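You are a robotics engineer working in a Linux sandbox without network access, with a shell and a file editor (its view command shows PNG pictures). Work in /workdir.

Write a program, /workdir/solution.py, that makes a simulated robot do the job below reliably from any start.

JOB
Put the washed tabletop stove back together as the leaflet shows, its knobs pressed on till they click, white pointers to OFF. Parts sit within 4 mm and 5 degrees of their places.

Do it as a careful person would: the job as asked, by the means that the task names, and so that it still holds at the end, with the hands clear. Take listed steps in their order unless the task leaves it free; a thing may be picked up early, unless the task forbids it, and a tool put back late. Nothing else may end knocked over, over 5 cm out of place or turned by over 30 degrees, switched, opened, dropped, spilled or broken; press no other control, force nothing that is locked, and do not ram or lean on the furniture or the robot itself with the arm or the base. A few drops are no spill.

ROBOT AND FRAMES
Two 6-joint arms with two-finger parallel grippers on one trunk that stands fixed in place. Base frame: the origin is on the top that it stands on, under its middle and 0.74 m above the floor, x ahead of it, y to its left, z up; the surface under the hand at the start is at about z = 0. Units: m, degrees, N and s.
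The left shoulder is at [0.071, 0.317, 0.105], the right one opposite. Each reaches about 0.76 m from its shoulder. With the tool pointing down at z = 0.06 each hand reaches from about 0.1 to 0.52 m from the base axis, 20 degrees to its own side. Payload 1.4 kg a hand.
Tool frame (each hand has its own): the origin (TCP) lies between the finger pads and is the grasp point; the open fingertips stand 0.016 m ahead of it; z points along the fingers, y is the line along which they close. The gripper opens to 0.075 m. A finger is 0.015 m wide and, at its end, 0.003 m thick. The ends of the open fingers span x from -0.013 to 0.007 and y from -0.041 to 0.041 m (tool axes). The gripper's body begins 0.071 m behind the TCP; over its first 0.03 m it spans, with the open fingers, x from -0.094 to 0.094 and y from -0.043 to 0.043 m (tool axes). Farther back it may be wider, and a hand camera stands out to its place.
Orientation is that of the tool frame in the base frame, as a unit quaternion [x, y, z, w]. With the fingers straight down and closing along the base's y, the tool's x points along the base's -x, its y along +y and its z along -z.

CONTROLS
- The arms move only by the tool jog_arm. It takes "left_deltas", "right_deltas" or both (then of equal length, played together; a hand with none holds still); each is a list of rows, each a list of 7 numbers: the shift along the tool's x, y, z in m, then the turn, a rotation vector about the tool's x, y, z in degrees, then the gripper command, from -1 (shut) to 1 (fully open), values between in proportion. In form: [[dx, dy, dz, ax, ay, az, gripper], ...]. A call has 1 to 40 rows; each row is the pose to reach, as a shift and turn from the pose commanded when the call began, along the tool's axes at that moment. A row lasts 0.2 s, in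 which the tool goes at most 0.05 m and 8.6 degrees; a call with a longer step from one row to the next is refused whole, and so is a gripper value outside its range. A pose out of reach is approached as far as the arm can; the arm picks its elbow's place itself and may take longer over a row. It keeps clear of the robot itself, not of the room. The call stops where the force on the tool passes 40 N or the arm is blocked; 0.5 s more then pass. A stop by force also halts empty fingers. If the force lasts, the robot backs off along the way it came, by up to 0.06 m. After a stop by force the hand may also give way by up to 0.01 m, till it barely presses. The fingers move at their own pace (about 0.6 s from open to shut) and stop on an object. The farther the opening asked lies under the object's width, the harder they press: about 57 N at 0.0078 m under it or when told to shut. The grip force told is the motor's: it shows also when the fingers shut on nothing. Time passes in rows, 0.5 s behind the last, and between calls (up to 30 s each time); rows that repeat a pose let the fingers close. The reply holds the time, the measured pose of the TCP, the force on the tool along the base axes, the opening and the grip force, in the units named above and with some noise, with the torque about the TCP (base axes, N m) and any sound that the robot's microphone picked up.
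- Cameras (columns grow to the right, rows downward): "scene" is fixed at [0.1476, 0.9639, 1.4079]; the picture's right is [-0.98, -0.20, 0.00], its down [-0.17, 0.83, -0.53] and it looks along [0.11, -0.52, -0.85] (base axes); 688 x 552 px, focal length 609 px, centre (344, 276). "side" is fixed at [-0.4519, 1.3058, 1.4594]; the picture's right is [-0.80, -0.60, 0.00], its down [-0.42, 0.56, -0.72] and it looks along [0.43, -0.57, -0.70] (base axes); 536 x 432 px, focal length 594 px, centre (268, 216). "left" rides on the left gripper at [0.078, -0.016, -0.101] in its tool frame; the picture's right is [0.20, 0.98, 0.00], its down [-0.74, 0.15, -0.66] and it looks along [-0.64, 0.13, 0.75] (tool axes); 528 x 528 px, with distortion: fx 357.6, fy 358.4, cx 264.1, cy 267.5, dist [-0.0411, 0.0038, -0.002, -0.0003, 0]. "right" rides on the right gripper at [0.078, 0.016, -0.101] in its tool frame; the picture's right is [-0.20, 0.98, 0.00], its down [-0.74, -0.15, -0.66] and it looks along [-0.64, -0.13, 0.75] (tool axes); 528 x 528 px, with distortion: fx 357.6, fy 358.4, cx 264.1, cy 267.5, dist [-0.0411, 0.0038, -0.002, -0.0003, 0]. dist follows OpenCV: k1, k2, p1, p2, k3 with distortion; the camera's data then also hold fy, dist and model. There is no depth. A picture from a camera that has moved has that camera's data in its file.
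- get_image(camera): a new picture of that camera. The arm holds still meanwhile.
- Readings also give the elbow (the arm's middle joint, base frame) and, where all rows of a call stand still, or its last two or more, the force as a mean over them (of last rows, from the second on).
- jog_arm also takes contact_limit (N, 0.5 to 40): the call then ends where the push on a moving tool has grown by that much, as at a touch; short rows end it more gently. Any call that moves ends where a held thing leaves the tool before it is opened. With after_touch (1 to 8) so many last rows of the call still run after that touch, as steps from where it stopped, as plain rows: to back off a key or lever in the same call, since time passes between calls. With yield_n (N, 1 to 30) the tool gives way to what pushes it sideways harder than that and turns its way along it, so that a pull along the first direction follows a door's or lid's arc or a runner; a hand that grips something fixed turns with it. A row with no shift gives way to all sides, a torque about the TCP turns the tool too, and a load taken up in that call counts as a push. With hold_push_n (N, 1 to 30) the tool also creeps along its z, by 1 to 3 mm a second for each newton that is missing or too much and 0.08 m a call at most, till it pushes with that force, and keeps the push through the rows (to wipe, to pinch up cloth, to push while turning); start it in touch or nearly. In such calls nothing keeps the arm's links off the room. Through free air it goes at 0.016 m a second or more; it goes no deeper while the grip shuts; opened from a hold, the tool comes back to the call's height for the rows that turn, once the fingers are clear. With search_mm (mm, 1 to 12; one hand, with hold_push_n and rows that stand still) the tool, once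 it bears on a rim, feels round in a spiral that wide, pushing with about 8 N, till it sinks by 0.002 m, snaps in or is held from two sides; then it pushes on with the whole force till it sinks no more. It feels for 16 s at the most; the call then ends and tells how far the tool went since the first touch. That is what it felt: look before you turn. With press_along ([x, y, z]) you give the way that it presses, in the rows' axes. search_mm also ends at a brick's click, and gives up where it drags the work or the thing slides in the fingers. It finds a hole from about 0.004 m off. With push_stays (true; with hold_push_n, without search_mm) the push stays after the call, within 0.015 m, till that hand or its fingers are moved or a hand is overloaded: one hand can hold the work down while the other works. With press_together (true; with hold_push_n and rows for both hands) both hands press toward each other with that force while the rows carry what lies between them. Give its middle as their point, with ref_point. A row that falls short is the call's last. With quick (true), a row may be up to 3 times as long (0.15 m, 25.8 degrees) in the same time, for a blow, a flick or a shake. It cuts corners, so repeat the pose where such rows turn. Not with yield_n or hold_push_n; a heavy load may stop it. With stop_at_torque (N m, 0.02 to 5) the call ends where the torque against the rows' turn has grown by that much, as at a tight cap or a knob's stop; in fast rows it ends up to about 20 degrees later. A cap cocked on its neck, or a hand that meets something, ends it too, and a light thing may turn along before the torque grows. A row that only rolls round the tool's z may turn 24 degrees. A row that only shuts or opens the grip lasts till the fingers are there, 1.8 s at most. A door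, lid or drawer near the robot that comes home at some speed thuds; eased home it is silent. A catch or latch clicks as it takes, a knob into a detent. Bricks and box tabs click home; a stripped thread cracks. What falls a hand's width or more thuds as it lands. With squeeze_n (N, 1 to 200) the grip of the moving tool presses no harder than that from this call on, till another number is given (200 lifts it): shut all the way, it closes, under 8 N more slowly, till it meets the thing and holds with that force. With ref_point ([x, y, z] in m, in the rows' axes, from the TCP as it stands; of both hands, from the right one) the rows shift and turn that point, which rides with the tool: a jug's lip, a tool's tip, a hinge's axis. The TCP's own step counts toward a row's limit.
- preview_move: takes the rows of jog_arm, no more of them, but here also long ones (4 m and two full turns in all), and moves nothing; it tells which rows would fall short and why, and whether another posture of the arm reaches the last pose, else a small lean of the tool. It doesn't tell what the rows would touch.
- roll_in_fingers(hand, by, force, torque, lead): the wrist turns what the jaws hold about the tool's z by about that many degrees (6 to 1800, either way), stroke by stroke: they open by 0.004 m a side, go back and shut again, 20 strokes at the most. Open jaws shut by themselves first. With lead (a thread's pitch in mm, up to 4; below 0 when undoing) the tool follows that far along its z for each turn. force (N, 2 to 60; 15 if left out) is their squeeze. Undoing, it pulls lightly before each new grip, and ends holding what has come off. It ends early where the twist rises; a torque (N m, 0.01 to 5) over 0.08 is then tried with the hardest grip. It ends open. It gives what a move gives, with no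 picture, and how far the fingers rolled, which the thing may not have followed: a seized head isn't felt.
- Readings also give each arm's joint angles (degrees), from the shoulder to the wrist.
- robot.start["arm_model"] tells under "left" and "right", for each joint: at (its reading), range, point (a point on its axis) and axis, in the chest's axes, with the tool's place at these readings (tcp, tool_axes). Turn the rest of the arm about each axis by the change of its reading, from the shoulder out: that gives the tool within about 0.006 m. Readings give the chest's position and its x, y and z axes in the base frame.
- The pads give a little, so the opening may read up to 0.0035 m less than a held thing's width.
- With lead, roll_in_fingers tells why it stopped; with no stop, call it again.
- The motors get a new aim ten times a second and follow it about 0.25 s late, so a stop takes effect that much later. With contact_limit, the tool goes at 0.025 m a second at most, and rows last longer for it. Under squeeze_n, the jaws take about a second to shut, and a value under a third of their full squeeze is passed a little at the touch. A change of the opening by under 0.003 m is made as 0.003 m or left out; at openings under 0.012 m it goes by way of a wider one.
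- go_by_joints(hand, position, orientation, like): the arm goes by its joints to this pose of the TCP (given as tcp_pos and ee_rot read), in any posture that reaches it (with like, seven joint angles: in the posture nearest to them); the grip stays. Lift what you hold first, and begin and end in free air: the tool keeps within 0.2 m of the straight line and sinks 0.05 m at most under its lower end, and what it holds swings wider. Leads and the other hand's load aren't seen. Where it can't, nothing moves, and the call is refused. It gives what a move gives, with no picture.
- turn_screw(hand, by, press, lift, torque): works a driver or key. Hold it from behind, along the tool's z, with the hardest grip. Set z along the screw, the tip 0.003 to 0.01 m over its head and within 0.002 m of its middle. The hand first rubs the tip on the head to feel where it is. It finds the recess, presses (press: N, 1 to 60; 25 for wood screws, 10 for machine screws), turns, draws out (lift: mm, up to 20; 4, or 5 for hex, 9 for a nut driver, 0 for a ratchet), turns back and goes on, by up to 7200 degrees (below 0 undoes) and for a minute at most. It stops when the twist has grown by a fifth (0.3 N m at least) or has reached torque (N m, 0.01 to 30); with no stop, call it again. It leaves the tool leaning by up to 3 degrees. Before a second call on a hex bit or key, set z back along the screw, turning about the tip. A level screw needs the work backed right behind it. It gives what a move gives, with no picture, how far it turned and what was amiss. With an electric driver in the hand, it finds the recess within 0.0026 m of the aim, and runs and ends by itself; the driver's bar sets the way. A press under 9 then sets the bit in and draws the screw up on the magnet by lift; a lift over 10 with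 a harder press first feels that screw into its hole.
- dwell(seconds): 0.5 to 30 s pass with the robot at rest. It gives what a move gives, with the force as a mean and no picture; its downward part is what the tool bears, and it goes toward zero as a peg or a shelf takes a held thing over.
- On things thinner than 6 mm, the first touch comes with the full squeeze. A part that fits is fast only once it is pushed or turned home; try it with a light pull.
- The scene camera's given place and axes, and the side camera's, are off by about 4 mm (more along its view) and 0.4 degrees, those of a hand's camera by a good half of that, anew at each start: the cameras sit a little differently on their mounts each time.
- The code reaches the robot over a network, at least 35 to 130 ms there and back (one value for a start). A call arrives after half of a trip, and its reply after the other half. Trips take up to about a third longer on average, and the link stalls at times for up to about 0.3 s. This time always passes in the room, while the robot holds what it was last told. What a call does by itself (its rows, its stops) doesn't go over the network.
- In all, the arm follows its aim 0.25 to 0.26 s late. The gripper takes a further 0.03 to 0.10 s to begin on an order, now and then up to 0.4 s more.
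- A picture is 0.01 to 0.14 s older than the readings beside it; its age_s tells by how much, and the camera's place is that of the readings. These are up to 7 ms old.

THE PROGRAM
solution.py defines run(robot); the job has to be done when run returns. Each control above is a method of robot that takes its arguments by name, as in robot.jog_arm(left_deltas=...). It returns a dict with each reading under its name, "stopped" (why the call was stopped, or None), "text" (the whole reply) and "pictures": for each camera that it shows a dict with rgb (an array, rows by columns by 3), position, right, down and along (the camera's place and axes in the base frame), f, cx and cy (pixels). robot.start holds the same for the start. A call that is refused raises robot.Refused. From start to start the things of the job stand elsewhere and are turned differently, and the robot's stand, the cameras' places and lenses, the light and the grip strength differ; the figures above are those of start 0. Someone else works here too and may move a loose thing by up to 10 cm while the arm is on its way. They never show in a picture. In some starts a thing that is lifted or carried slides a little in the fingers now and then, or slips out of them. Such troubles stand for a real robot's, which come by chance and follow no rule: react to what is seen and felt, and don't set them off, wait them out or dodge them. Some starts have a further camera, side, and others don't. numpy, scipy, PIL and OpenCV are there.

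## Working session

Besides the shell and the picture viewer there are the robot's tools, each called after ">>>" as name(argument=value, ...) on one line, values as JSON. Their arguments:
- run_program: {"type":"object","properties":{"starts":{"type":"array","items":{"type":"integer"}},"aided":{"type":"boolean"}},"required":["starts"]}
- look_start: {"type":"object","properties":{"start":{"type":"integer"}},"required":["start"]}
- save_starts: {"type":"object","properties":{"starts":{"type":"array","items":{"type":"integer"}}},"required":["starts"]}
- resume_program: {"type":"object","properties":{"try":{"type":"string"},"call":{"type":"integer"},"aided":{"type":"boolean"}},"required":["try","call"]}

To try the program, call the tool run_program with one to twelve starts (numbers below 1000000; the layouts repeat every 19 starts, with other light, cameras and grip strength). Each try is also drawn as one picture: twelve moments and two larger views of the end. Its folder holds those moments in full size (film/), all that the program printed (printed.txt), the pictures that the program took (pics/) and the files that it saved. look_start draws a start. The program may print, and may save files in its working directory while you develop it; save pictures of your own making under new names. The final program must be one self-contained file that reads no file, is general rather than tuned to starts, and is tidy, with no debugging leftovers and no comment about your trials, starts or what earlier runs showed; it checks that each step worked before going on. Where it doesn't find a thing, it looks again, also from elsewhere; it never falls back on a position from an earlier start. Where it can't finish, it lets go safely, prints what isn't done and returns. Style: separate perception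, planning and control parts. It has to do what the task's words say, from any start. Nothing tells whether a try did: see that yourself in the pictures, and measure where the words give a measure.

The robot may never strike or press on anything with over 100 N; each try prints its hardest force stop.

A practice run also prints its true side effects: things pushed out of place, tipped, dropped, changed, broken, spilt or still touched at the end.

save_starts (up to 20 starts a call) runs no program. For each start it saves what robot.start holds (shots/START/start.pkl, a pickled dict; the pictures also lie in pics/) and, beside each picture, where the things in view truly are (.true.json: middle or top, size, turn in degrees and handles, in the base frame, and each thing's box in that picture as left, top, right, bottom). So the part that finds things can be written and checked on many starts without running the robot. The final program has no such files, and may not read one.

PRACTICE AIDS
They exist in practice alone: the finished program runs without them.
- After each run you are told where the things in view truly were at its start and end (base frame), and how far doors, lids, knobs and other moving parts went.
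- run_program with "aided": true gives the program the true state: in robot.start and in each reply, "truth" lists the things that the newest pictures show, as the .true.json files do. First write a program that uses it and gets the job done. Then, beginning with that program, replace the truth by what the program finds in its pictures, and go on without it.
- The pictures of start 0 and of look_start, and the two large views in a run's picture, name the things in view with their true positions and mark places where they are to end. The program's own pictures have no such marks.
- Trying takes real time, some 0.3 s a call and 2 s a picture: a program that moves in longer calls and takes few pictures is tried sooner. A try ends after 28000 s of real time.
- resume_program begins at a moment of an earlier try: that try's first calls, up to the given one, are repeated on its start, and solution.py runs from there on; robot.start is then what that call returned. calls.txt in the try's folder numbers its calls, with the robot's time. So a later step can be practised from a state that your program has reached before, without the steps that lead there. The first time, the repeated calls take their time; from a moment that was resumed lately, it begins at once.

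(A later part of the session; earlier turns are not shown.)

```bash
cd /workdir; cat src/i_job.py
```

```text
@dataclasses.dataclass
class Load:
    """A part in a hand."""
    thing: Thing
    hold: np.ndarray        # its pose in the tool frame
    width: float
    origin: np.ndarray      # where it was taken from


class Handler:
    """Picks parts up and sets them down with one arm, checking each move by sight and feel."""

    def __init__(self, shop, arm):
        self.shop, self.arm = shop, arm

    def rise(self, kind):
        self.shop.lift(self.arm, hover_height(kind))

    def let_go(self, kind, width):
        self.arm.grip(open_for(width))
        self.rise(kind)

    def hover_over(self, thing, plan):
        """Go over a part and fit the planned grip to a picture from there; returns how far that moved it."""
        shop, arm, kind = self.shop, self.arm, thing.kind
        arm.open_wide()
        shop.move(arm, shop.postures(arm, shift(z=hover_height(kind)) @ plan.tool))
        seen = self.see_under(shop.picture(arm), thing)
        print("   under", round(seen.score, 2), show(inv(thing.frame) @ seen.frame))
        if seen.score < 0.45:
            thing.doubtful = True
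            raise Setback("the %s isn't under the hand" % kind.name)
        frame, moved = settled(seen, thing.frame), norm(seen.middle - thing.middle)
        plan.tool, thing.frame = frame @ inv(thing.frame) @ plan.tool, frame
        return moved

    def see_under(self, view, thing):
        return track(view, thing.kind, thing.frame, [0.005] * 3 + [0.04] * 3, self.shop.bodies(thing), 12)

    def pick(self, thing, plan):
        shop, arm, kind = self.shop, self.arm, thing.kind
        tip = apply(inv(thing.frame) @ plan.tool, finger_points(plan.width, 1))[:, 2].min()
        heights, gate = descent(hover_height(kind), kind.height - tip + 0.005, 0)
        arm.grip(open_for(plan.width))
        rows = arm.rehearse(shop.line(arm, plan.tool, heights), gate, 0.0015)
        thing.doubtful = True
        trouble = arm.run(np.vstack([rows, rows[-1]]))
        short = (inv(plan.tool) @ shop.tool(arm))[:3, 3]
        print("   reach", short * 1e3)
        if trouble or norm(short) > 0.006:
            self.rise(kind)
            raise Setback("the fingers didn't get down to the %s" % kind.name)
        arm.grip(0)
        print("   width", arm.width)
        if not arm.holds(plan.width):
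            self.let_go(kind, plan.width)
            raise Setback("the fingers missed the %s" % kind.name)
        hold = centred(inv(shop.tool(arm)) @ thing.frame, plan.hold)
        return Load(thing, hold, plan.width, thing.frame)

    def feel_hold(self, load):
        if not self.arm.holds(load.width):
            raise Setback("the %s has slipped" % load.thing.kind.name)

    def see_hold(self, load):
        """Take a picture, and measure in it how the part lies in the fingers."""
        self.feel_hold(load)
        view, tool, thing = self.shop.picture(self.arm), self.shop.tool(self.arm), load.thing
        seen = track_held(view, thing.kind, tool, load.hold)
        print("   hold", round(seen.score, 2), show(inv(tool @ load.hold) @ seen.frame))
        if seen.score < 0.4:
            raise Setback("the %s can't be made out in the hand" % thing.kind.name)
        thing.frame, load.hold = seen.frame, inv(tool) @ seen.frame
        return view

    def carry(self, load, targets, costs=0.0):
        """Take the load over that one of the targets which suits the hand best, and return it."""
        shop, arm, kind = self.shop, self.arm, load.thing.kind
        costs = costs + tool_costs(shop.space(arm, load.thing, alone=True), targets @ inv(load.hold),
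                                   open_for(load.width), hover_height(kind), 0, caution=0)
        if not np.isfinite(costs.min()):
            raise Setback("the %s can't be set down as it is held" % kind.name)
        target = targets[costs.argmin()]
        hover = shop.postures(arm, shift(z=hover_height(kind)) @ target @ inv(load.hold))
        shop.move(arm, hover, apply(load.hold, outline(kind)), load.thing)
        return target

    def lower(self, load, target, lead):
        """Bring the load straight down until it rests."""
        heights, gate = descent(hover_height(load.thing.kind), lead + 0.005, -0.003)
        rows = self.arm.rehearse(self.shop.line(self.arm, target @ inv(load.hold), heights), gate, 0.0006)
        self.arm.must(self.arm.run(np.vstack([rows, rows[-1]])))

    def height_over(self, load, target):
        print("   down", show(inv(target) @ self.shop.tool(self.arm) @ load.hold))
        return (self.shop.tool(self.arm) @ load.hold - target)[2, 3]

    def put(self, load, place, guided):
        """Bring the load to a seat, over what guides it there, or to a free place; returns its pose at rest."""
        return self.insert(load, place) if guided else self.set_down(load, place)

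    def set_down(self, load, place, look=True):
        target = self.carry(load, *tipped(load.thing.kind, place, load.hold))
        if look:
            self.see_hold(load)
        self.lower(load, target, 0.002)
        self.let_go(load.thing.kind, load.width)
        return place

    def insert(self, load, seat):
        """Bring the load home on a seat and let go; returns the seat as the hand's camera has it."""
        kind = load.thing.kind
        for attempt in range(4):
            target = self.carry(load, alike(kind, seat))
            target = self.sighted(self.see_hold(load), kind, target)
            if self.slip_on(load, target, attempt):
                self.let_go(kind, load.width)
                return target
            self.rise(kind)
        raise Setback("the %s doesn't go home" % kind.name)

    def sighted(self, view, kind, seat):
        """A seat's pose as a view has the stove, and what the part goes onto there."""
        shop = self.shop
        drifted = sight_stove(view, shop.stove, shop.DRIFT, shop.covers())[0] @ inv(shop.stove) @ seat
        seen = sight_seat(view, kind, drifted, shop.bodies()) if kind.guide else None
        print("   seat", (drifted - seat)[:3, 3] * 1e3, None if seen is None else (seen - seat)[:3, 3] * 1e3)
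        return drifted if seen is None else seen

    def slip_on(self, load, target, attempt):
        """Lower a round part over its guide, feeling for it if it catches; knobs are pressed till they click."""
        arm, kind = self.arm, load.thing.kind
        arm.clicked = False
        self.lower(load, target, kind.lead)
        down = -self.shop.tool(arm)[2, :3]
        if self.height_over(load, target) > kind.lead / 2:
            arm.feel_round(down, 0.003 + 0.001 * attempt)
        if self.height_over(load, target) > kind.lead / 2:
            return False
        for force in (22, 30) if kind is KNOB else ():
            if not arm.clicked:
                arm.press(down, force)
        return arm.clicked or kind is not KNOB

    def ways_out(self, load, stops):
        """How a load may be put down after a setback: at a stop, back where it was, or where it is."""
        return ([functools.partial(self.put, load, *stop) for stop in stops[:1]]
                + [functools.partial(self.set_down, load, load.origin, look) for look in (True, False)]
                + [functools.partial(self.touch_down, load)])

    def unload(self, load, stops):
        """Get the hand empty after a setback."""
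        arm, thing = self.arm, load.thing
        for way in self.ways_out(load, stops):
            if arm.holds(load.width, 0.02):
                with going_on():
                    self.rise(thing.kind)
                    thing.frame = way()
                    return
        thing.frame = self.shop.beneath(self.shop.tool(arm) @ load.hold)
        self.let_go(thing.kind, load.width)

    def touch_down(self, load):
        """Lower the load where it is until it meets something, and let go."""
        shop, arm = self.shop, self.arm
        frame = shop.tool(arm) @ load.hold
        drop = apply(frame, outline(load.thing.kind))[:, 2].min() - shop.beneath(frame)[2, 3]
        arm.run(shop.line(arm, shop.tool(arm), np.linspace(0, -drop, 12)), contact_limit=10)
        frame = shop.tool(arm) @ load.hold
        self.let_go(load.thing.kind, load.width)
        return frame


class GuardHandler(Handler):
    """Handles the wind guard. It is too long for the holding hand's camera, so the other hand watches."""

    def see_under(self, view, thing):
        line = [swings(end, 0.012, 0) for end in (GUARD.radius, -GUARD.radius)]
        return sight_guard([view], TRIM, thing.frame, 2 * line, self.shop.bodies(thing))

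    def pick(self, thing, plan):
        load = super().pick(thing, plan)
        self.arm.burden = apply(load.hold, UP * GUARD.height / 2)
        return load

    def let_go(self, kind, width):
        self.arm.burden = None
        super().let_go(kind, width)

    def see_hold(self, load):
        self.feel_hold(load)
        load.thing.frame = self.shop.tool(self.arm) @ load.hold

    def ways_out(self, load, stops):
        return [functools.partial(self.touch_down, load)]

    def insert(self, load, seat):
        for attempt in range(8):
            with going_on():
                load.hold = load.hold @ inv(self.carry(load, alike(GUARD, seat))) @ seat
                self.thread(load, seat, attempt)
                self.let_go(GUARD, load.width)
                return seat
            self.feel_hold(load)
            self.rise(GUARD)
        raise Setback("the wind guard doesn't go home")

    def thread(self, load, seat, attempt):
        """Work the guard into its clips, the end at the other hand first.

        Later attempts are watched from elsewhere, and aim the second end a little aside.
        """
        shop, arm, first = self.shop, self.arm, -self.arm.side
        distance, aside = 0.21 + 0.03 * (attempt % 3), 1.5 * (attempt // 2) * (-1) ** attempt
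        self.watch(load, seat, distance)
        arm.weave(shop.postures(arm, guard_poses(seat, first, FIRST_END_IN) @ inv(load.hold)), 10)
        across, _, height = self.watch(load, seat, distance)[0]
        if abs(across) > 0.0035 or height > 0.022:
            raise Setback("the guard's first end missed its clip")
        arm.weave(shop.postures(arm, guard_poses(seat, first, SECOND_END_IN + [0, aside, 0, 0, 0]) @ inv(load.hold)))
        across, _, height = self.watch(load, seat, distance).T
        if abs(across).max() > 0.005 or height.max() > 0.014:
            raise Setback("the guard's second end missed its clip")

    def watch(self, load, seat, distance):
        """Measure with both hands' cameras how the guard is held; returns where its ends are."""
        shop, arm, thing, first = self.shop, self.arm, load.thing, -self.arm.side
        self.see_hold(load)
        views = shop.look_twice(shop.other(arm), apply(shop.stove, CLIP_VIEW * [1, first, 1]), distance, alone=False)
        views.append(shop.picture(arm, shop.DRIFT))
        seen = guard_in_hand(views, thing.frame, inv(load.hold)[1, 3], first * GUARD.radius, shop.bodies(thing))
        print("   both", round(seen.score, 2), show(inv(thing.frame) @ seen.frame), guard_ends(seat, first, seen.frame).ravel() * 1e3)
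        if seen.score < 0.42:
            raise Setback("the wind guard can't be made out in the hand")
        thing.frame, load.hold = seen.frame, inv(shop.tool(arm)) @ seen.frame
        return guard_ends(seat, first, seen.frame)


class Assembly:
    """Puts the parts on the stove, step by step as the leaflet shows."""
    PATIENCE = 12   # transfers that may be begun for one seat

    def __init__(self, robot):
        self.shop = Workshop(robot)
        self.spots, self.holders = [], []

    def prepare(self):
        """Find the stove and calibrate the arms on it, then look for the parts."""
        shop = self.shop
        for camera in 2 * [name for name in shop.samples if name not in SIDE]:
            with going_on():
                shop.park_both()
                for arm in shop.arms.values():
                    shop.calibrate(arm)
                break
            with going_on():
                shop.park_both()
            shop.calibration = shop.uncalibrated(shop.robot.get_image(camera=camera)["pictures"][camera])
        else:
            raise Setback("the stove wasn't found")
        with going_on():
            shop.survey(KINDS, 8)
        self.spots = board_spots(shop.things)
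        self.holders = [dataclasses.replace(thing) for thing in self.loose(GUARD)]

    def build(self, steps=STEPS):
        for kinds in steps:
            for kind, seat in self.far_to_near(kinds):
                self.fill(kind, seat)

    def inspect(self):
        """Look over the parts that lie on top; one that isn't on its seat counts as loose again."""
        views = []
        for thing in sorted(self.shop.things, key=lambda thing: thing.middle[1]):
            if thing.seat is not None and thing.kind not in [BOWL] + RINGS and not self.shop.rests(thing, views):
                thing.seat, thing.doubtful = None, True

    def finish(self):
        """Take the hands clear, and tell what is left undone."""
        for _ in range(2):
            with going_on():
                self.shop.park_both()
        missing = [kind.name for kind, _ in self.open_seats(KINDS)]
        print("Not put on: %s." % ", ".join(missing) if missing else "The stove is back together.")

    def open_seats(self, kinds):
        taken = [(thing.kind, thing.seat) for thing in self.shop.things]
        return [(kind, k) for kind in kinds for k in range(len(kind.seats)) if (kind, k) not in taken]

    def loose(self, kind):
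        return [thing for thing in self.shop.things if thing.kind is kind and thing.seat is None]

    def far_to_near(self, kinds):
        """The open seats, farthest from where the parts lie first, so that the nearer ones can serve as stops."""
        supply = np.mean([thing.middle for kind in kinds for thing in self.loose(kind)] or [np.zeros(3)], 0)
        return sorted(self.open_seats(kinds), key=lambda seat: -norm(
            (self.shop.stove @ seat[0].seats[seat[1]])[:3, 3] - supply))

    def stops(self, thing, seat):
        """Where a part may be set down on its way, and whether it goes over a guide there."""
        shop, kind = self.shop, thing.kind
        if kind is GUARD:
            return []
        if kind.is_wide:
            places = [shop.stove @ kind.seats[k] for _, k in self.open_seats([kind]) if k != seat]
        else:
            places = [shop.stove @ pose(rot_z(yaw * DEG), (-0.066, y * BURNER_PITCH, 0))
                      for y in (-0.5, 0.5) for yaw in range(0, 360, 45 if kind is KNOB else 360)]
        others = [other for other in shop.things if other.seat is None and other is not thing]
        stops = [(place, kind.is_wide) for place in places
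                 if not any(overlap(other, Thing(kind, place)) for other in others)]
        spots = free_spots(self.spots, kind, others + self.holders + [thing])
        return stops + [(place, False) for place in spots]

    def plan(self, thing, seat, arms=tuple(SIDE)):
        spaces = {name: self.shop.space(arm, thing, alone=True) for name, arm in self.shop.arms.items()}
        return plan_transfer(spaces, thing, self.shop.stove @ thing.kind.seats[seat], self.stops(thing, seat), arms)

    def fill(self, kind, seat):
        """Get a part onto a seat, looking again and starting over after each setback."""
        for _ in range(self.PATIENCE):
            with going_on():
                self.transfer(kind, seat)
            if (kind, seat) not in self.open_seats([kind]):
                return
        raise Setback("no %s could be put on" % kind.name)

    def choose(self, kind, seat):
        """The part to move next and the hand for it; what lies on the stove or on other parts goes first."""
        shop = self.shop
        for thing in self.loose(kind):
            if thing.doubtful and thing in shop.things:
                shop.locate(thing, shop.nearest_arm(thing.middle))
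        if shop.lacking([kind]):
            shop.search(kind)
        things = [thing for thing in self.loose(kind) if shop.on_stove(thing.middle)] or self.loose(kind)
        plans = [(plan.cost - 200 * thing.middle[2], plan.arm, thing)
                 for thing in things for plan in [self.plan(thing, seat)] if plan]
        if not plans:
            for thing in things:
                thing.doubtful = True
            raise Setback("no %s is within reach" % kind.name)
        _, name, thing = min(plans, key=lambda option: option[0])
        return thing, (GuardHandler if kind is GUARD else Handler)(shop, shop.arms[name])

    def line_up(self, hand, thing, seat):
        """Hover over a part until a picture from there confirms the grip that is planned."""
        for _ in range(4):
            plan = self.plan(thing, seat, [hand.arm.name])
            if plan is None:
                raise Setback("the %s can't be gripped" % thing.kind.name)
            self.shop.tried.append(plan.tool)
            if hand.hover_over(thing, plan) < 0.008:
                return plan
        raise Setback("the %s doesn't hold still in the pictures" % thing.kind.name)

    def transfer(self, kind, seat):
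        """Move one part one leg of its way to a seat."""
        shop = self.shop
        thing, hand = self.choose(kind, seat)
        if not shop.on_stove(thing.middle):
            thing = shop.locate(thing, hand.arm)
        if thing is None:
            raise Setback("the %s isn't where it was" % kind.name)
        plan = self.line_up(hand, thing, seat)
        print(" >", kind.name, seat, plan.arm, "final" if plan.final else "stop", "cost %.1f" % plan.cost, "lean %.0f" % (np.arccos(min(1, -plan.tool[2, 2])) / DEG))
        load = hand.pick(thing, plan)
        shop.tried.pop()
        try:
            hand.rise(kind)
            hand.see_hold(load)
            thing.frame = hand.put(load, plan.target, plan.guided)
        except Setback as setback:
            print("Setback:", setback)
            shop.tried.append(shop.tool(hand.arm))
            hand.unload(load, self.stops(thing, seat))
            return
        hand.arm.open_wide()
        if not shop.rests(thing, [] if kind is GUARD else [shop.picture(hand.arm)]):
            raise Setback("the %s doesn't rest as it should" % kind.name)
        thing.doubtful = False
        if plan.final:
            thing.frame, thing.seat = shop.stove @ kind.seats[seat], seat


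def run(robot):
    job = Assembly(robot)
    with going_on():
        job.prepare()
        job.build()
        job.inspect()
        job.build()
    job.finish()
```

```bash
cd /workdir; cat src/d_parts.py
```

```text
# ----------------------------------------------------------------------
# The loose parts
# ----------------------------------------------------------------------
# How a family looks from above: its hues, and the radii in mm that it fills and leaves free.
LOOKS = {"bowl": (("cool", "light"), [(25, 48)], [(0, 16), (59, 67)]),
         "ring": (("brass",), [(0, 22)], [(36, 44)]),
         "cover": (("cool", "dark"), [(0, 17)], [(35, 43)]),
         "support": (("cool", "dark"), [(54, 61)], [(41, 48), (68, 75)]),
         "knob": (("red",), [(0, 14)], [(26, 34)])}
# Shiny side walls mirror the wood, so of these parts only the top keeps its hue.
TOPS = {kind: Shape([(0, kind.radius / MM, top - 0.5, top)])
        for kind, top in [(BOWL, 14)] + [(cover, 13.1) for cover in COVERS]}
GAPS = {KNOB: Shape(boxes=[POINTER]), BOWL: Shape([(0, 21.3, 2.5, 3)])}
MOST_OBLIQUE = {"bowl": 76, "ring": 85, "cover": 62, "support": 72, "knob": 80}
LEAST_SCORE = {"bowl": 0.52, "ring": 0.6, "cover": 0.6, "support": 0.52, "knob": 0.6}
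STRIPE = np.array([[x, 0, 25.2] for x in (3, 5.5, 8, 10.5, 13)]) * MM
PRONGS = np.vstack([[[r, 0, z] for r, z in ((38, 40), (44, 40), (50, 40), (56, 40), (60, 40), (60, 30), (60, 22))]
                    @ rot_z(yaw * DEG).T for yaw in (45, 135, 225, 315)]) * MM


def hues(view):
    """Maps of how brass, red, cool (unlike wood), dark and light each pixel is."""
    if view.hues is None:
        logs = np.log(cv2.GaussianBlur(view.rgb, (0, 0), 0.8) + 6)
        u, v = logs[..., 0] - logs[..., 1], logs[..., 1] - logs[..., 2]
        view.hues = {"brass": np.clip((v - 0.6 * u - 0.17) / 0.16, 0, 1),
                     "red": np.clip((u - 0.7 * v - 0.27) / 0.3, 0, 1),
                     "cool": np.clip(0.5 - u - v, 0, 0.8) * 2, "dark": -logs.mean(2) * 0.7}
        view.hues["light"] = -view.hues["dark"]
        red = view.hues["red"]
        holes = cv2.morphologyEx(red, cv2.MORPH_CLOSE, np.ones((13, 13))) - red
        view.hues["stripe"] = cv2.GaussianBlur(holes * np.exp(logs[..., 1]) / 100, (0, 0), 2.5)
    return view.hues


def hue_at(view, hue, points):
    return view.lens.lookup(hues(view)[hue], view.project(points))


def plan_view(view, height, cell):
    """A grid of points at a height round the camera, and which of them the view shows steeply enough."""
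    x, y = np.meshgrid(*(np.arange(-0.48, 0.48, cell) + middle for middle in view.eye[:2]), indexing="ij")
    points = np.stack([x, y, 0 * x + height], -1)
    valid = view.shows(points, 1) & (-unit(points - view.eye)[..., 2] > np.cos(68 * DEG))
    return points, valid.astype(np.float32)


def peaks_of(score, points, least):
    peaks = (score > least) & (score == cv2.dilate(score, np.ones((11, 11))))
    return points[peaks][np.argsort(-score[peaks])]


def seeds(view, family, level, covers):
    """Places on a level where the picture has a patch of the family's hue and size."""
    cell = 0.003
    names, filled, free = LOOKS[family]
    points, valid = plan_view(view, level + 0.009, cell)
    pixels = view.project(points)
    radius = np.hypot(*np.mgrid[-25:26, -25:26]) * cell / MM
    kernels = [sum((a <= radius) & (radius <= b) for a, b in zones).astype(np.float32) for zones in (filled, free)]
    shares = [cv2.filter2D(valid, -1, kernel / kernel.sum()) for kernel in kernels]
    score = 0
    for name in names:
        patch = view.sample(hues(view)[name], pixels) * valid
        inside, outside = (cv2.filter2D(patch, -1, kernel / kernel.sum()) / np.maximum(share, 0.1)
                           for kernel, share in zip(kernels, shares))
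        score = np.maximum(score, (inside - outside) * (shares[0] > 0.55) * (shares[1] > 0.35))
    places = peaks_of(score, points, 0.25)
    return places[view.unhidden(places, covers)][:10] - 0.009 * UP


def rim_seeds(view, kind, level):
    """Places on a level where the picture has a round edge of a part's size, whatever its hue."""
    cell, rim = 0.002, kind.shape.tubes[:, 1].max()
    points, valid = plan_view(view, level + 0.012, cell)
    along, across = np.gradient(view.sample(view.rgb, view.project(points)).mean(2))
    slope = along + 1j * across
    field = slope ** 2 / (abs(slope) ** 2 + 16) * valid
    u, v = np.mgrid[-36:37, -36:37] * cell
    kernel = np.exp(2j * np.arctan2(v, u)) * (abs(np.hypot(u, v) - rim) < 0.002 + 0.05 * rim)
    score = sum(cv2.filter2D(part(field), -1, part(kernel) / abs(kernel).sum()) for part in (np.real, np.imag))
    return peaks_of(score, points, 0.08)[:8] - 0.012 * UP


def edge_step(view, kind, frame):
    return max(0.002, min(kind.radius / 16, 0.0035), norm(frame[:3, 3] - view.eye) / 110)


def match_outline(view, kind, frame, width, covers):
    """Measurement rows for the places near a part's outline where its hue ends."""
    step = edge_step(view, kind, frame)
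    points, outwards = visible_edges(view, TOPS.get(kind, kind.shape), frame, 1.3 * step, covers, True)
    if kind in GAPS:
        inner, away = visible_edges(view, GAPS[kind], frame, 0.6 * step, covers, True)
        points, outwards = np.vstack([points, inner]), np.vstack([outwards, -away])
    if not len(points):
        return np.zeros((0, 8))
    drop = 0
    for name in LOOKS[kind.family][0]:
        values, steps = profiles(view, points, outwards, np.ceil(2 * width) + 3, hues(view)[name])
        drop = drop + np.maximum(values[:, :-4] - values[:, 4:], 0)
    offsets, heights = best_peak(drop + 1e-4, steps[2:-2], width)
    return np.c_[points, view.slopes(points, outwards), offsets, np.clip((heights - 0.04) / 0.12, 0, 1)]


def match_part(view, kind, frame, width, covers):
    return match_edges(view, *visible_edges(view, kind.shape, frame, edge_step(view, kind, frame), covers), width)


def fit(match, view, kind, frame, spread, widths, covers=(), start=None):
    """A part's pose that fits the picture, within a spread of the given pose."""
    return adjust(lambda trial, width: match(view, kind, trial, width, covers),
                  frame, frame @ shift(z=kind.height / 2), spread, widths, start)[0]


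def confirmed(found, slack):
    """The share of the measured edges that lie where they should."""
    return (found[:, 7] * np.exp(-0.5 * (found[:, 6] / slack) ** 2)).sum() / (len(found) + 3)


def agreement(match, view, kind, frame, covers=(), slack=0.9):
    return confirmed(match(view, kind, frame, slack, covers), slack)


def share_in_view(view, kind, frame, covers=()):
    points = apply(frame, outline(kind))
    return (view.shows(points) & view.unhidden(points, covers)).mean()


def has_hue(view, kind, frame):
    points = apply(frame, kind.face)
    points = points[view.shows(points, 1)]
    if not len(points):
        return False
    brass, red, cool = (hue_at(view, name, points).mean() for name in ("brass", "red", "cool"))
    if kind.family in ("ring", "knob"):
        return (brass if kind.family == "ring" else red) > 0.6
    around = hue_at(view, "cool", apply(frame, kind.face * [1.8, 1.8, 1])).mean()
    return brass < 0.3 and red < 0.3 and cool > max(0.45, around - 0.25 if kind.family == "cover" else 0)


def best_turn(view, kind, frame):
    """The pose turned about its axis to where a support's prongs or a knob's stripe are seen."""
    if not kind.turns:
        return frame
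    trials = frame @ pose(rot_z(np.linspace(0, 2 * np.pi / kind.turns, 36, False)))
    if kind is KNOB:
        return trials[hue_at(view, "stripe", apply(trials, STRIPE)).sum(1).argmax()]
    points = apply(trials, PRONGS)
    likeness = hue_at(view, "dark", points) - hues(view)["dark"].min() + hue_at(view, "cool", points)
    seen = view.shows(points, 0)
    return trials[np.where(seen, likeness, np.median(likeness)).sum(1).argmax()]


def upright(frame, level):
    return pose(rot_z(yaw_of(frame)), (frame[0, 3], frame[1, 3], level))


def slide_to(view, kind, frame, level):
    """The pose moved along the line of sight until its underside is on a level."""
    ray = apply(frame, UP * kind.height / 2) - view.eye
    return shift(*(ray * (level - frame[2, 3]) / ray[2])) @ frame


def rated(view, kind, frame, covers):
    """A part at a pose, with how well edges, outline and hue bear it out."""
    edges = agreement(match_part, view, kind, frame, covers)
    border = agreement(match_outline, view, kind, frame, covers, 1.5)
    return Thing(kind, frame, np.sqrt(edges * border) * has_hue(view, kind, frame), norm(frame[:3, 3] - view.eye))


def fit_lying(view, kind, frame, covers):
    """A part that lies flat near the given pose."""
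    spread = [0.01, 0.01, 0.005, DEG / 2, DEG / 2, 0.3]
    trial = fit(match_outline, view, kind, best_turn(view, kind, frame), spread, (7, 4), covers)
    trial = best_turn(view, kind, shift(z=frame[2, 3] - trial[2, 3]) @ trial)
    rough = fit(match_outline, view, kind, trial, spread, (4, 2), covers)
    if agreement(match_outline, view, kind, rough, covers, 2.5) < 0.35:
        return Thing(kind, rough)
    starts = [rough] + [slide_to(view, kind, rough, frame[2, 3] + dz) for dz in (0.003, -0.007)
                        if kind in (KNOB, BOWL) and abs(rough[2, 3] - frame[2, 3] - dz) > 0.003]
    fits = [fit(match_part, view, kind, start, spread, (2, 1.2, 1, 1), covers) for start in starts]
    return max((rated(view, kind, trial, covers) for trial in fits), key=lambda thing: thing.score)


def leaning(kind, frame, heading, lean):
    """A pose tilted about the part's middle towards a compass direction."""
    middle = shift(z=kind.height / 2)
    return frame @ middle @ pose(rot_z(heading) @ rot_y(lean) @ rot_z(-heading)) @ inv(middle)


def fit_leaning(view, kind, frame, covers):
    """A part that lies tilted over an edge, near the given pose."""
    lean = min(0.45, 0.01 / kind.radius)
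    spread = [0.008, 0.008, 0.004, lean / 2, lean / 2, 0.3]
    trials = []
    for heading in np.arange(0, 360, 60 if kind is KNOB else 120) * DEG:
        trial = leaning(kind, frame, heading, lean)
        for widths in ((5, 3), (3, 2)):
            trial = fit(match_outline, view, kind, best_turn(view, kind, trial), spread, widths, covers)
        trials.append(rated(view, kind, fit(match_part, view, kind, trial, spread, (2.5, 1.5, 1), covers), covers))
    return max(trials, key=lambda thing: thing.score)


def well_seen(view, thing, covers):
    family = thing.kind.family
    facing = unit(view.eye - thing.middle) @ thing.frame[:3, 2] > np.cos(MOST_OBLIQUE[family] * DEG)
    return (facing and thing.score > LEAST_SCORE[family]
            and share_in_view(view, thing.kind, thing.frame, covers) > 0.6)


def identify(view, family, place, covers):
    """The part of a family that best explains the picture at a place, or None."""
    kinds, level = [kind for kind in KINDS if kind.family == family], place[2]
    flat = [fit_lying(view, kind, shift(*place), covers) for kind in kinds]
    best = max(flat, key=lambda thing: thing.score - 3 * abs(thing.frame[2, 3] - level))
    if 0.15 < best.score < 0.78 and family != "cover":
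        for thing in sorted(flat, key=lambda thing: -thing.score)[:2]:
            start = upright(slide_to(view, thing.kind, thing.frame, level), level)
            tilted = fit_leaning(view, thing.kind, start, covers)
            steepest = min(0.75, 0.016 / thing.kind.radius)
            if tilted.score > best.score + 0.04 and 5 * DEG < tilt_of(tilted.frame) < steepest:
                best = tilted
    on_level = abs(best.frame[2, 3] - level) < 0.006 + 0.05 * norm(view.eye - place)
    return best if on_level and well_seen(view, best, covers) else None


def track(view, kind, frame, spread, covers, doubt):
    """A part near an expected pose, up to doubt pixels away; its score is the share of edges found."""
    widths = [width for width in (12, 8, 5, 3) if width <= doubt] + [2, 1.2, 1, 1]
    level = np.minimum(spread, [np.inf] * 3 + [0.01] * 2 + [np.inf])
    starts = [(frame, widths), (fit(match_part, view, kind, frame, level, widths[-6:-2], covers), widths[-3:]),
              (fit(match_outline, view, kind, frame, spread, widths[:-2], covers), widths[-4:])]
    fits = [fit(match_part, view, kind, frame, spread, tail, covers, start) for start, tail in starts]
    seen = [Thing(kind, trial, agreement(match_part, view, kind, trial, covers, 1.1),
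                  norm(trial[:3, 3] - view.eye)) for trial in fits]
    return max(seen, key=lambda thing: thing.score - 0.5 * tilt_of(inv(frame) @ thing.frame))


def fit_fallen(view, kind, frame, covers):
    """A part near a pose that may lie higher or lower than that, and lean on something."""
    lean = min(0.45, 0.014 / kind.radius)
    spread = [0.01] * 3 + [lean / 2] * 2 + [0.3]
    starts = [frame] + [leaning(kind, frame, heading * DEG, lean) for heading in range(0, 360, 72)]
    trials = [track(view, kind, best_turn(view, kind, start), spread, covers, 12) for start in starts]
    trials.sort(key=lambda thing: -thing.score)
    trials += [track(view, kind, best_turn(view, kind, thing.frame), spread, covers, 5) for thing in trials[:2]]
    best = max(trials, key=lambda thing: thing.score - 0.1 * tilt_of(thing.frame))
    best.score *= has_hue(view, kind, best.frame)
    return best


def track_held(view, kind, tool, hold):
    """A part in the fingers, where it may have slid along the pads or turned between them."""
    spread = [0.002] * 3 + [0.04] * 3
    seen = track(view, kind, tool @ hold, spread, [], 8)
    if seen.score < 0.55:
        tips = shift(z=0.01)
        turns = [rot_y(turn * DEG) for turn in range(-40, 41, 8)] + [rot_x(turn * DEG) for turn in (-22, -12, 12, 22)]
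        slides = [shift(z=-drop) @ tool @ tips @ pose(turn) @ inv(tips) @ hold
                  for drop in (0, 0.005, 0.01) for turn in turns]
        slides.sort(key=lambda frame: -agreement(match_part, view, kind, frame, [], 3))
        for frame in slides[:6]:
            slid = track(view, kind, frame, spread, [], 8)
            seen = slid if slid.score > seen.score + 0.05 else seen
    return seen


def rests_at(seen, target):
    """Whether a part that has been seen lies at a pose, as far as a picture can tell."""
    off = inv(target) @ seen.frame
    if seen.kind is GUARD:
        ends = np.array([[0, -0.19, 0], [0, 0.19, 0]])
        return seen.score > 0.45 and (abs(apply(off, ends) - ends) < [0.0045, 0.005, 0.006]).all()
    turned = abs(yaw_of(off)) > 4.5 * DEG and seen.kind.turns
    return (seen.score > 0.45 and norm(off[:2, 3]) < 0.0045 and abs(off[2, 3]) < HOME
            and tilt_of(off) < 4.5 * DEG and not turned)


def sight_seat(view, kind, seat, covers):
    """A seat's pose as a view shows what the part goes onto there; None if that isn't there."""
    shape, place = kind.guide
    middle = (seat @ place)[:3, 3]
    covers = [body for body in covers if body[0] is not shape or norm(body[1][:3, 3] - middle) > 0.02]

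    def measure(frame, width):
        return match_edges(view, *visible_edges(view, shape, frame @ place, 0.0015, covers), width)

    seen, _ = adjust(measure, seat, seat, [0.002, 0.002, 0.0008] + [0.002] * 3, (5, 3, 2, 1.2, 1, 1))
    return seen if confirmed(measure(seen, 1.1), 1.1) > 0.35 else None


def edge_directions(view):
    """A map of the picture's edges: twice their direction as a phase, their clearness as a size up to 1."""
    if view.directions is None:
        down, across = np.gradient(cv2.GaussianBlur(view.rgb, (0, 0), 1), axis=(0, 1))
        slope = across + 1j * down
        field = (slope ** 2).sum(2) / ((abs(slope) ** 2).sum(2) + 15)
        view.directions = cv2.GaussianBlur(field.real, (0, 0), 1) + 1j * cv2.GaussianBlur(field.imag, (0, 0), 1)
    return view.directions


def swings(pivot, across, up, roll=0.0):
    """Turns of the guard about the point of its trim at y = pivot.

    They take its farther end up to so far across and up or down, and its lower edge up to roll aside.
    """
    lever, centre = GUARD.radius + abs(pivot), shift(0, pivot, GUARD.height)
    across, up, roll = (grid.ravel() for grid in np.meshgrid(
        *(np.linspace(-reach, reach, 2 * round(reach / 0.0015) + 1) for reach in (across, up, roll))))
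    return centre @ pose(rot_z(across / lever) @ rot_x(up / lever) @ rot_y(roll / GUARD.height)) @ inv(centre)


def slides(reach):
    """Shifts of the guard along its length."""
    return pose(pos=np.outer(np.arange(-reach, reach, 0.001), [0, 1, 0]))


def best_move(views, shape, frame, moves, covers):
    """The pose after that one of the moves which lays the most of a shape's edges on edges in the pictures."""
    trials, scores = frame @ moves, 0
    for view in views:
        points, normals = visible_edges(view, shape, frame, 0.003, covers)
        local = view.local(apply(trials @ inv(frame), points))
        found = view.lens.lookup(edge_directions(view), view.lens.pixels(local))
        along = (found * (normals @ [1, -1j]) ** 2).real
        scores = scores + ((along - 0.35) * view.lens.shows(local)) @ np.maximum(norm(points - view.eye), 0.2) ** -2
    return trials[np.argmax(scores)]


def sight_guard(views, shape, frame, searches, covers):
    """The guard as several views show a shape of it, after trying each set of moves in turn."""
    def measure(trial, width):
        return np.vstack([match_edges(view, *visible_edges(view, shape, trial, 0.003, covers), width)
                          for view in views])

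    for moves in searches:
        frame = best_move(views, shape, frame, moves, covers)
    spread = [0.002, 0.002, 0.0005, 0.002, 0.002, 0.01] if shape is TRIM else [0.002] * 3 + [0.01, 0.03, 0.01]
    seen, _ = adjust(measure, frame, frame @ shift(z=GUARD.height), spread, (2.5, 1.5, 1.2, 1))
    return Thing(GUARD, seen, confirmed(measure(seen, 1.1), 1.1))


def standing_guard(views, frame, covers):
    """The guard in its holders, where its plate mirrors the board and only the trim can be made out."""
    line = [swings(end, 0.012, 0) for end in (GUARD.radius, -GUARD.radius)]
    return sight_guard(views, TRIM, frame, 2 * (line + [slides(0.06)]), covers)


def guard_on_stove(views, frame, covers):
    """The guard as it was let go: either end may be in its clip, on it or beside it."""
    line = [swings(end, 0.015, 0.03, 0.003) for end in (GUARD.radius, -GUARD.radius)]
    return sight_guard(views, GUARD.shape, frame, 2 * (line + [slides(0.015)]), covers)


def guard_in_hand(views, frame, grip, end, covers):
    """The guard held at y = grip, where it may have sagged or turned, as views of its end at y = end show it."""
    searches = [swings(grip, 0.009, 0.036, 0.003), slides(0.03), swings(end, 0.004, 0.012),
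                swings(grip, 0.004, 0.006, 0.006), slides(0.01)]
    return sight_guard(views, GUARD.shape, frame, searches, covers)


def overlap(a, b):
    if GUARD in (a.kind, b.kind):
        return a.kind is b.kind
    return norm(a.middle - b.middle) < 0.8 * (a.kind.radius + b.kind.radius)


def merit(thing):
    """How much a sighting counts against others of the same place."""
    return thing.score - max(thing.range - 0.25, 0) + 3 * thing.kind.radius + 0.25 * thing.kind.is_wide


def mistakable(view, thing, other):
    """Whether a part seen in a view may really be the other one, nearer or farther along the line of sight."""
    similar = thing.kind.family == other.kind.family or (thing.kind.is_wide and other.kind.is_wide)
    return similar and norm(np.cross(unit(thing.middle - view.eye), other.middle - view.eye)) < 0.4 * other.kind.radius


def find_parts(view, level, covers):
    """All round parts that a view shows at about a level."""
    fits = [identify(view, family, place, covers) for family in LOOKS
            for place in seeds(view, family, level, covers)]
    found = []
    for thing in sorted(filter(None, fits), key=merit, reverse=True):
        if not any(overlap(thing, other) for other in found):
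            found.append(thing)
    return found


def find_guard(views, level):
    """Rough pose of the guard standing on a level: a long grey bar at the height of its trim."""
    cell = 0.002
    x, y = np.meshgrid(np.arange(0, 0.75, cell), np.arange(-0.9, 0.9, cell), indexing="ij")
    points = np.stack([x, y, 0 * x + level + GUARD.height - 0.002], -1)
    total, count = 0, 0
    for view in views:
        shown = (view.shows(points) & (norm(points - view.eye) < 0.5)).astype(np.float32)
        patch = view.sample(hues(view)["cool"] + 0.5 * hues(view)["dark"], view.project(points))
        ridge = np.clip(cv2.morphologyEx(patch, cv2.MORPH_TOPHAT, np.ones((9, 9))), 0, 0.4)
        total, count = total + ridge * shown, count + shown
    evidence = total / (count + 0.3)
    u, v = np.mgrid[-110:111, -110:111] * cell
    best = 0.05, None
    for yaw in np.arange(0, 180, 1.5) * DEG:
        across, along = abs(u * np.cos(yaw) + v * np.sin(yaw)), abs(v * np.cos(yaw) - u * np.sin(yaw))
        bar = (across < 0.004) & (along < 0.2)
        beside = (across < 0.014) & (along < 0.215) & ((across > 0.007) | (along > 0.203))
        score = cv2.filter2D(evidence, -1, (bar / bar.sum() - beside / beside.sum()).astype(np.float32))
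        index = np.unravel_index(score.argmax(), score.shape)
        if score[index] > best[0]:
            best = score[index], pose(rot_z(yaw), (x[index], y[index], level))
    return best[1]
```

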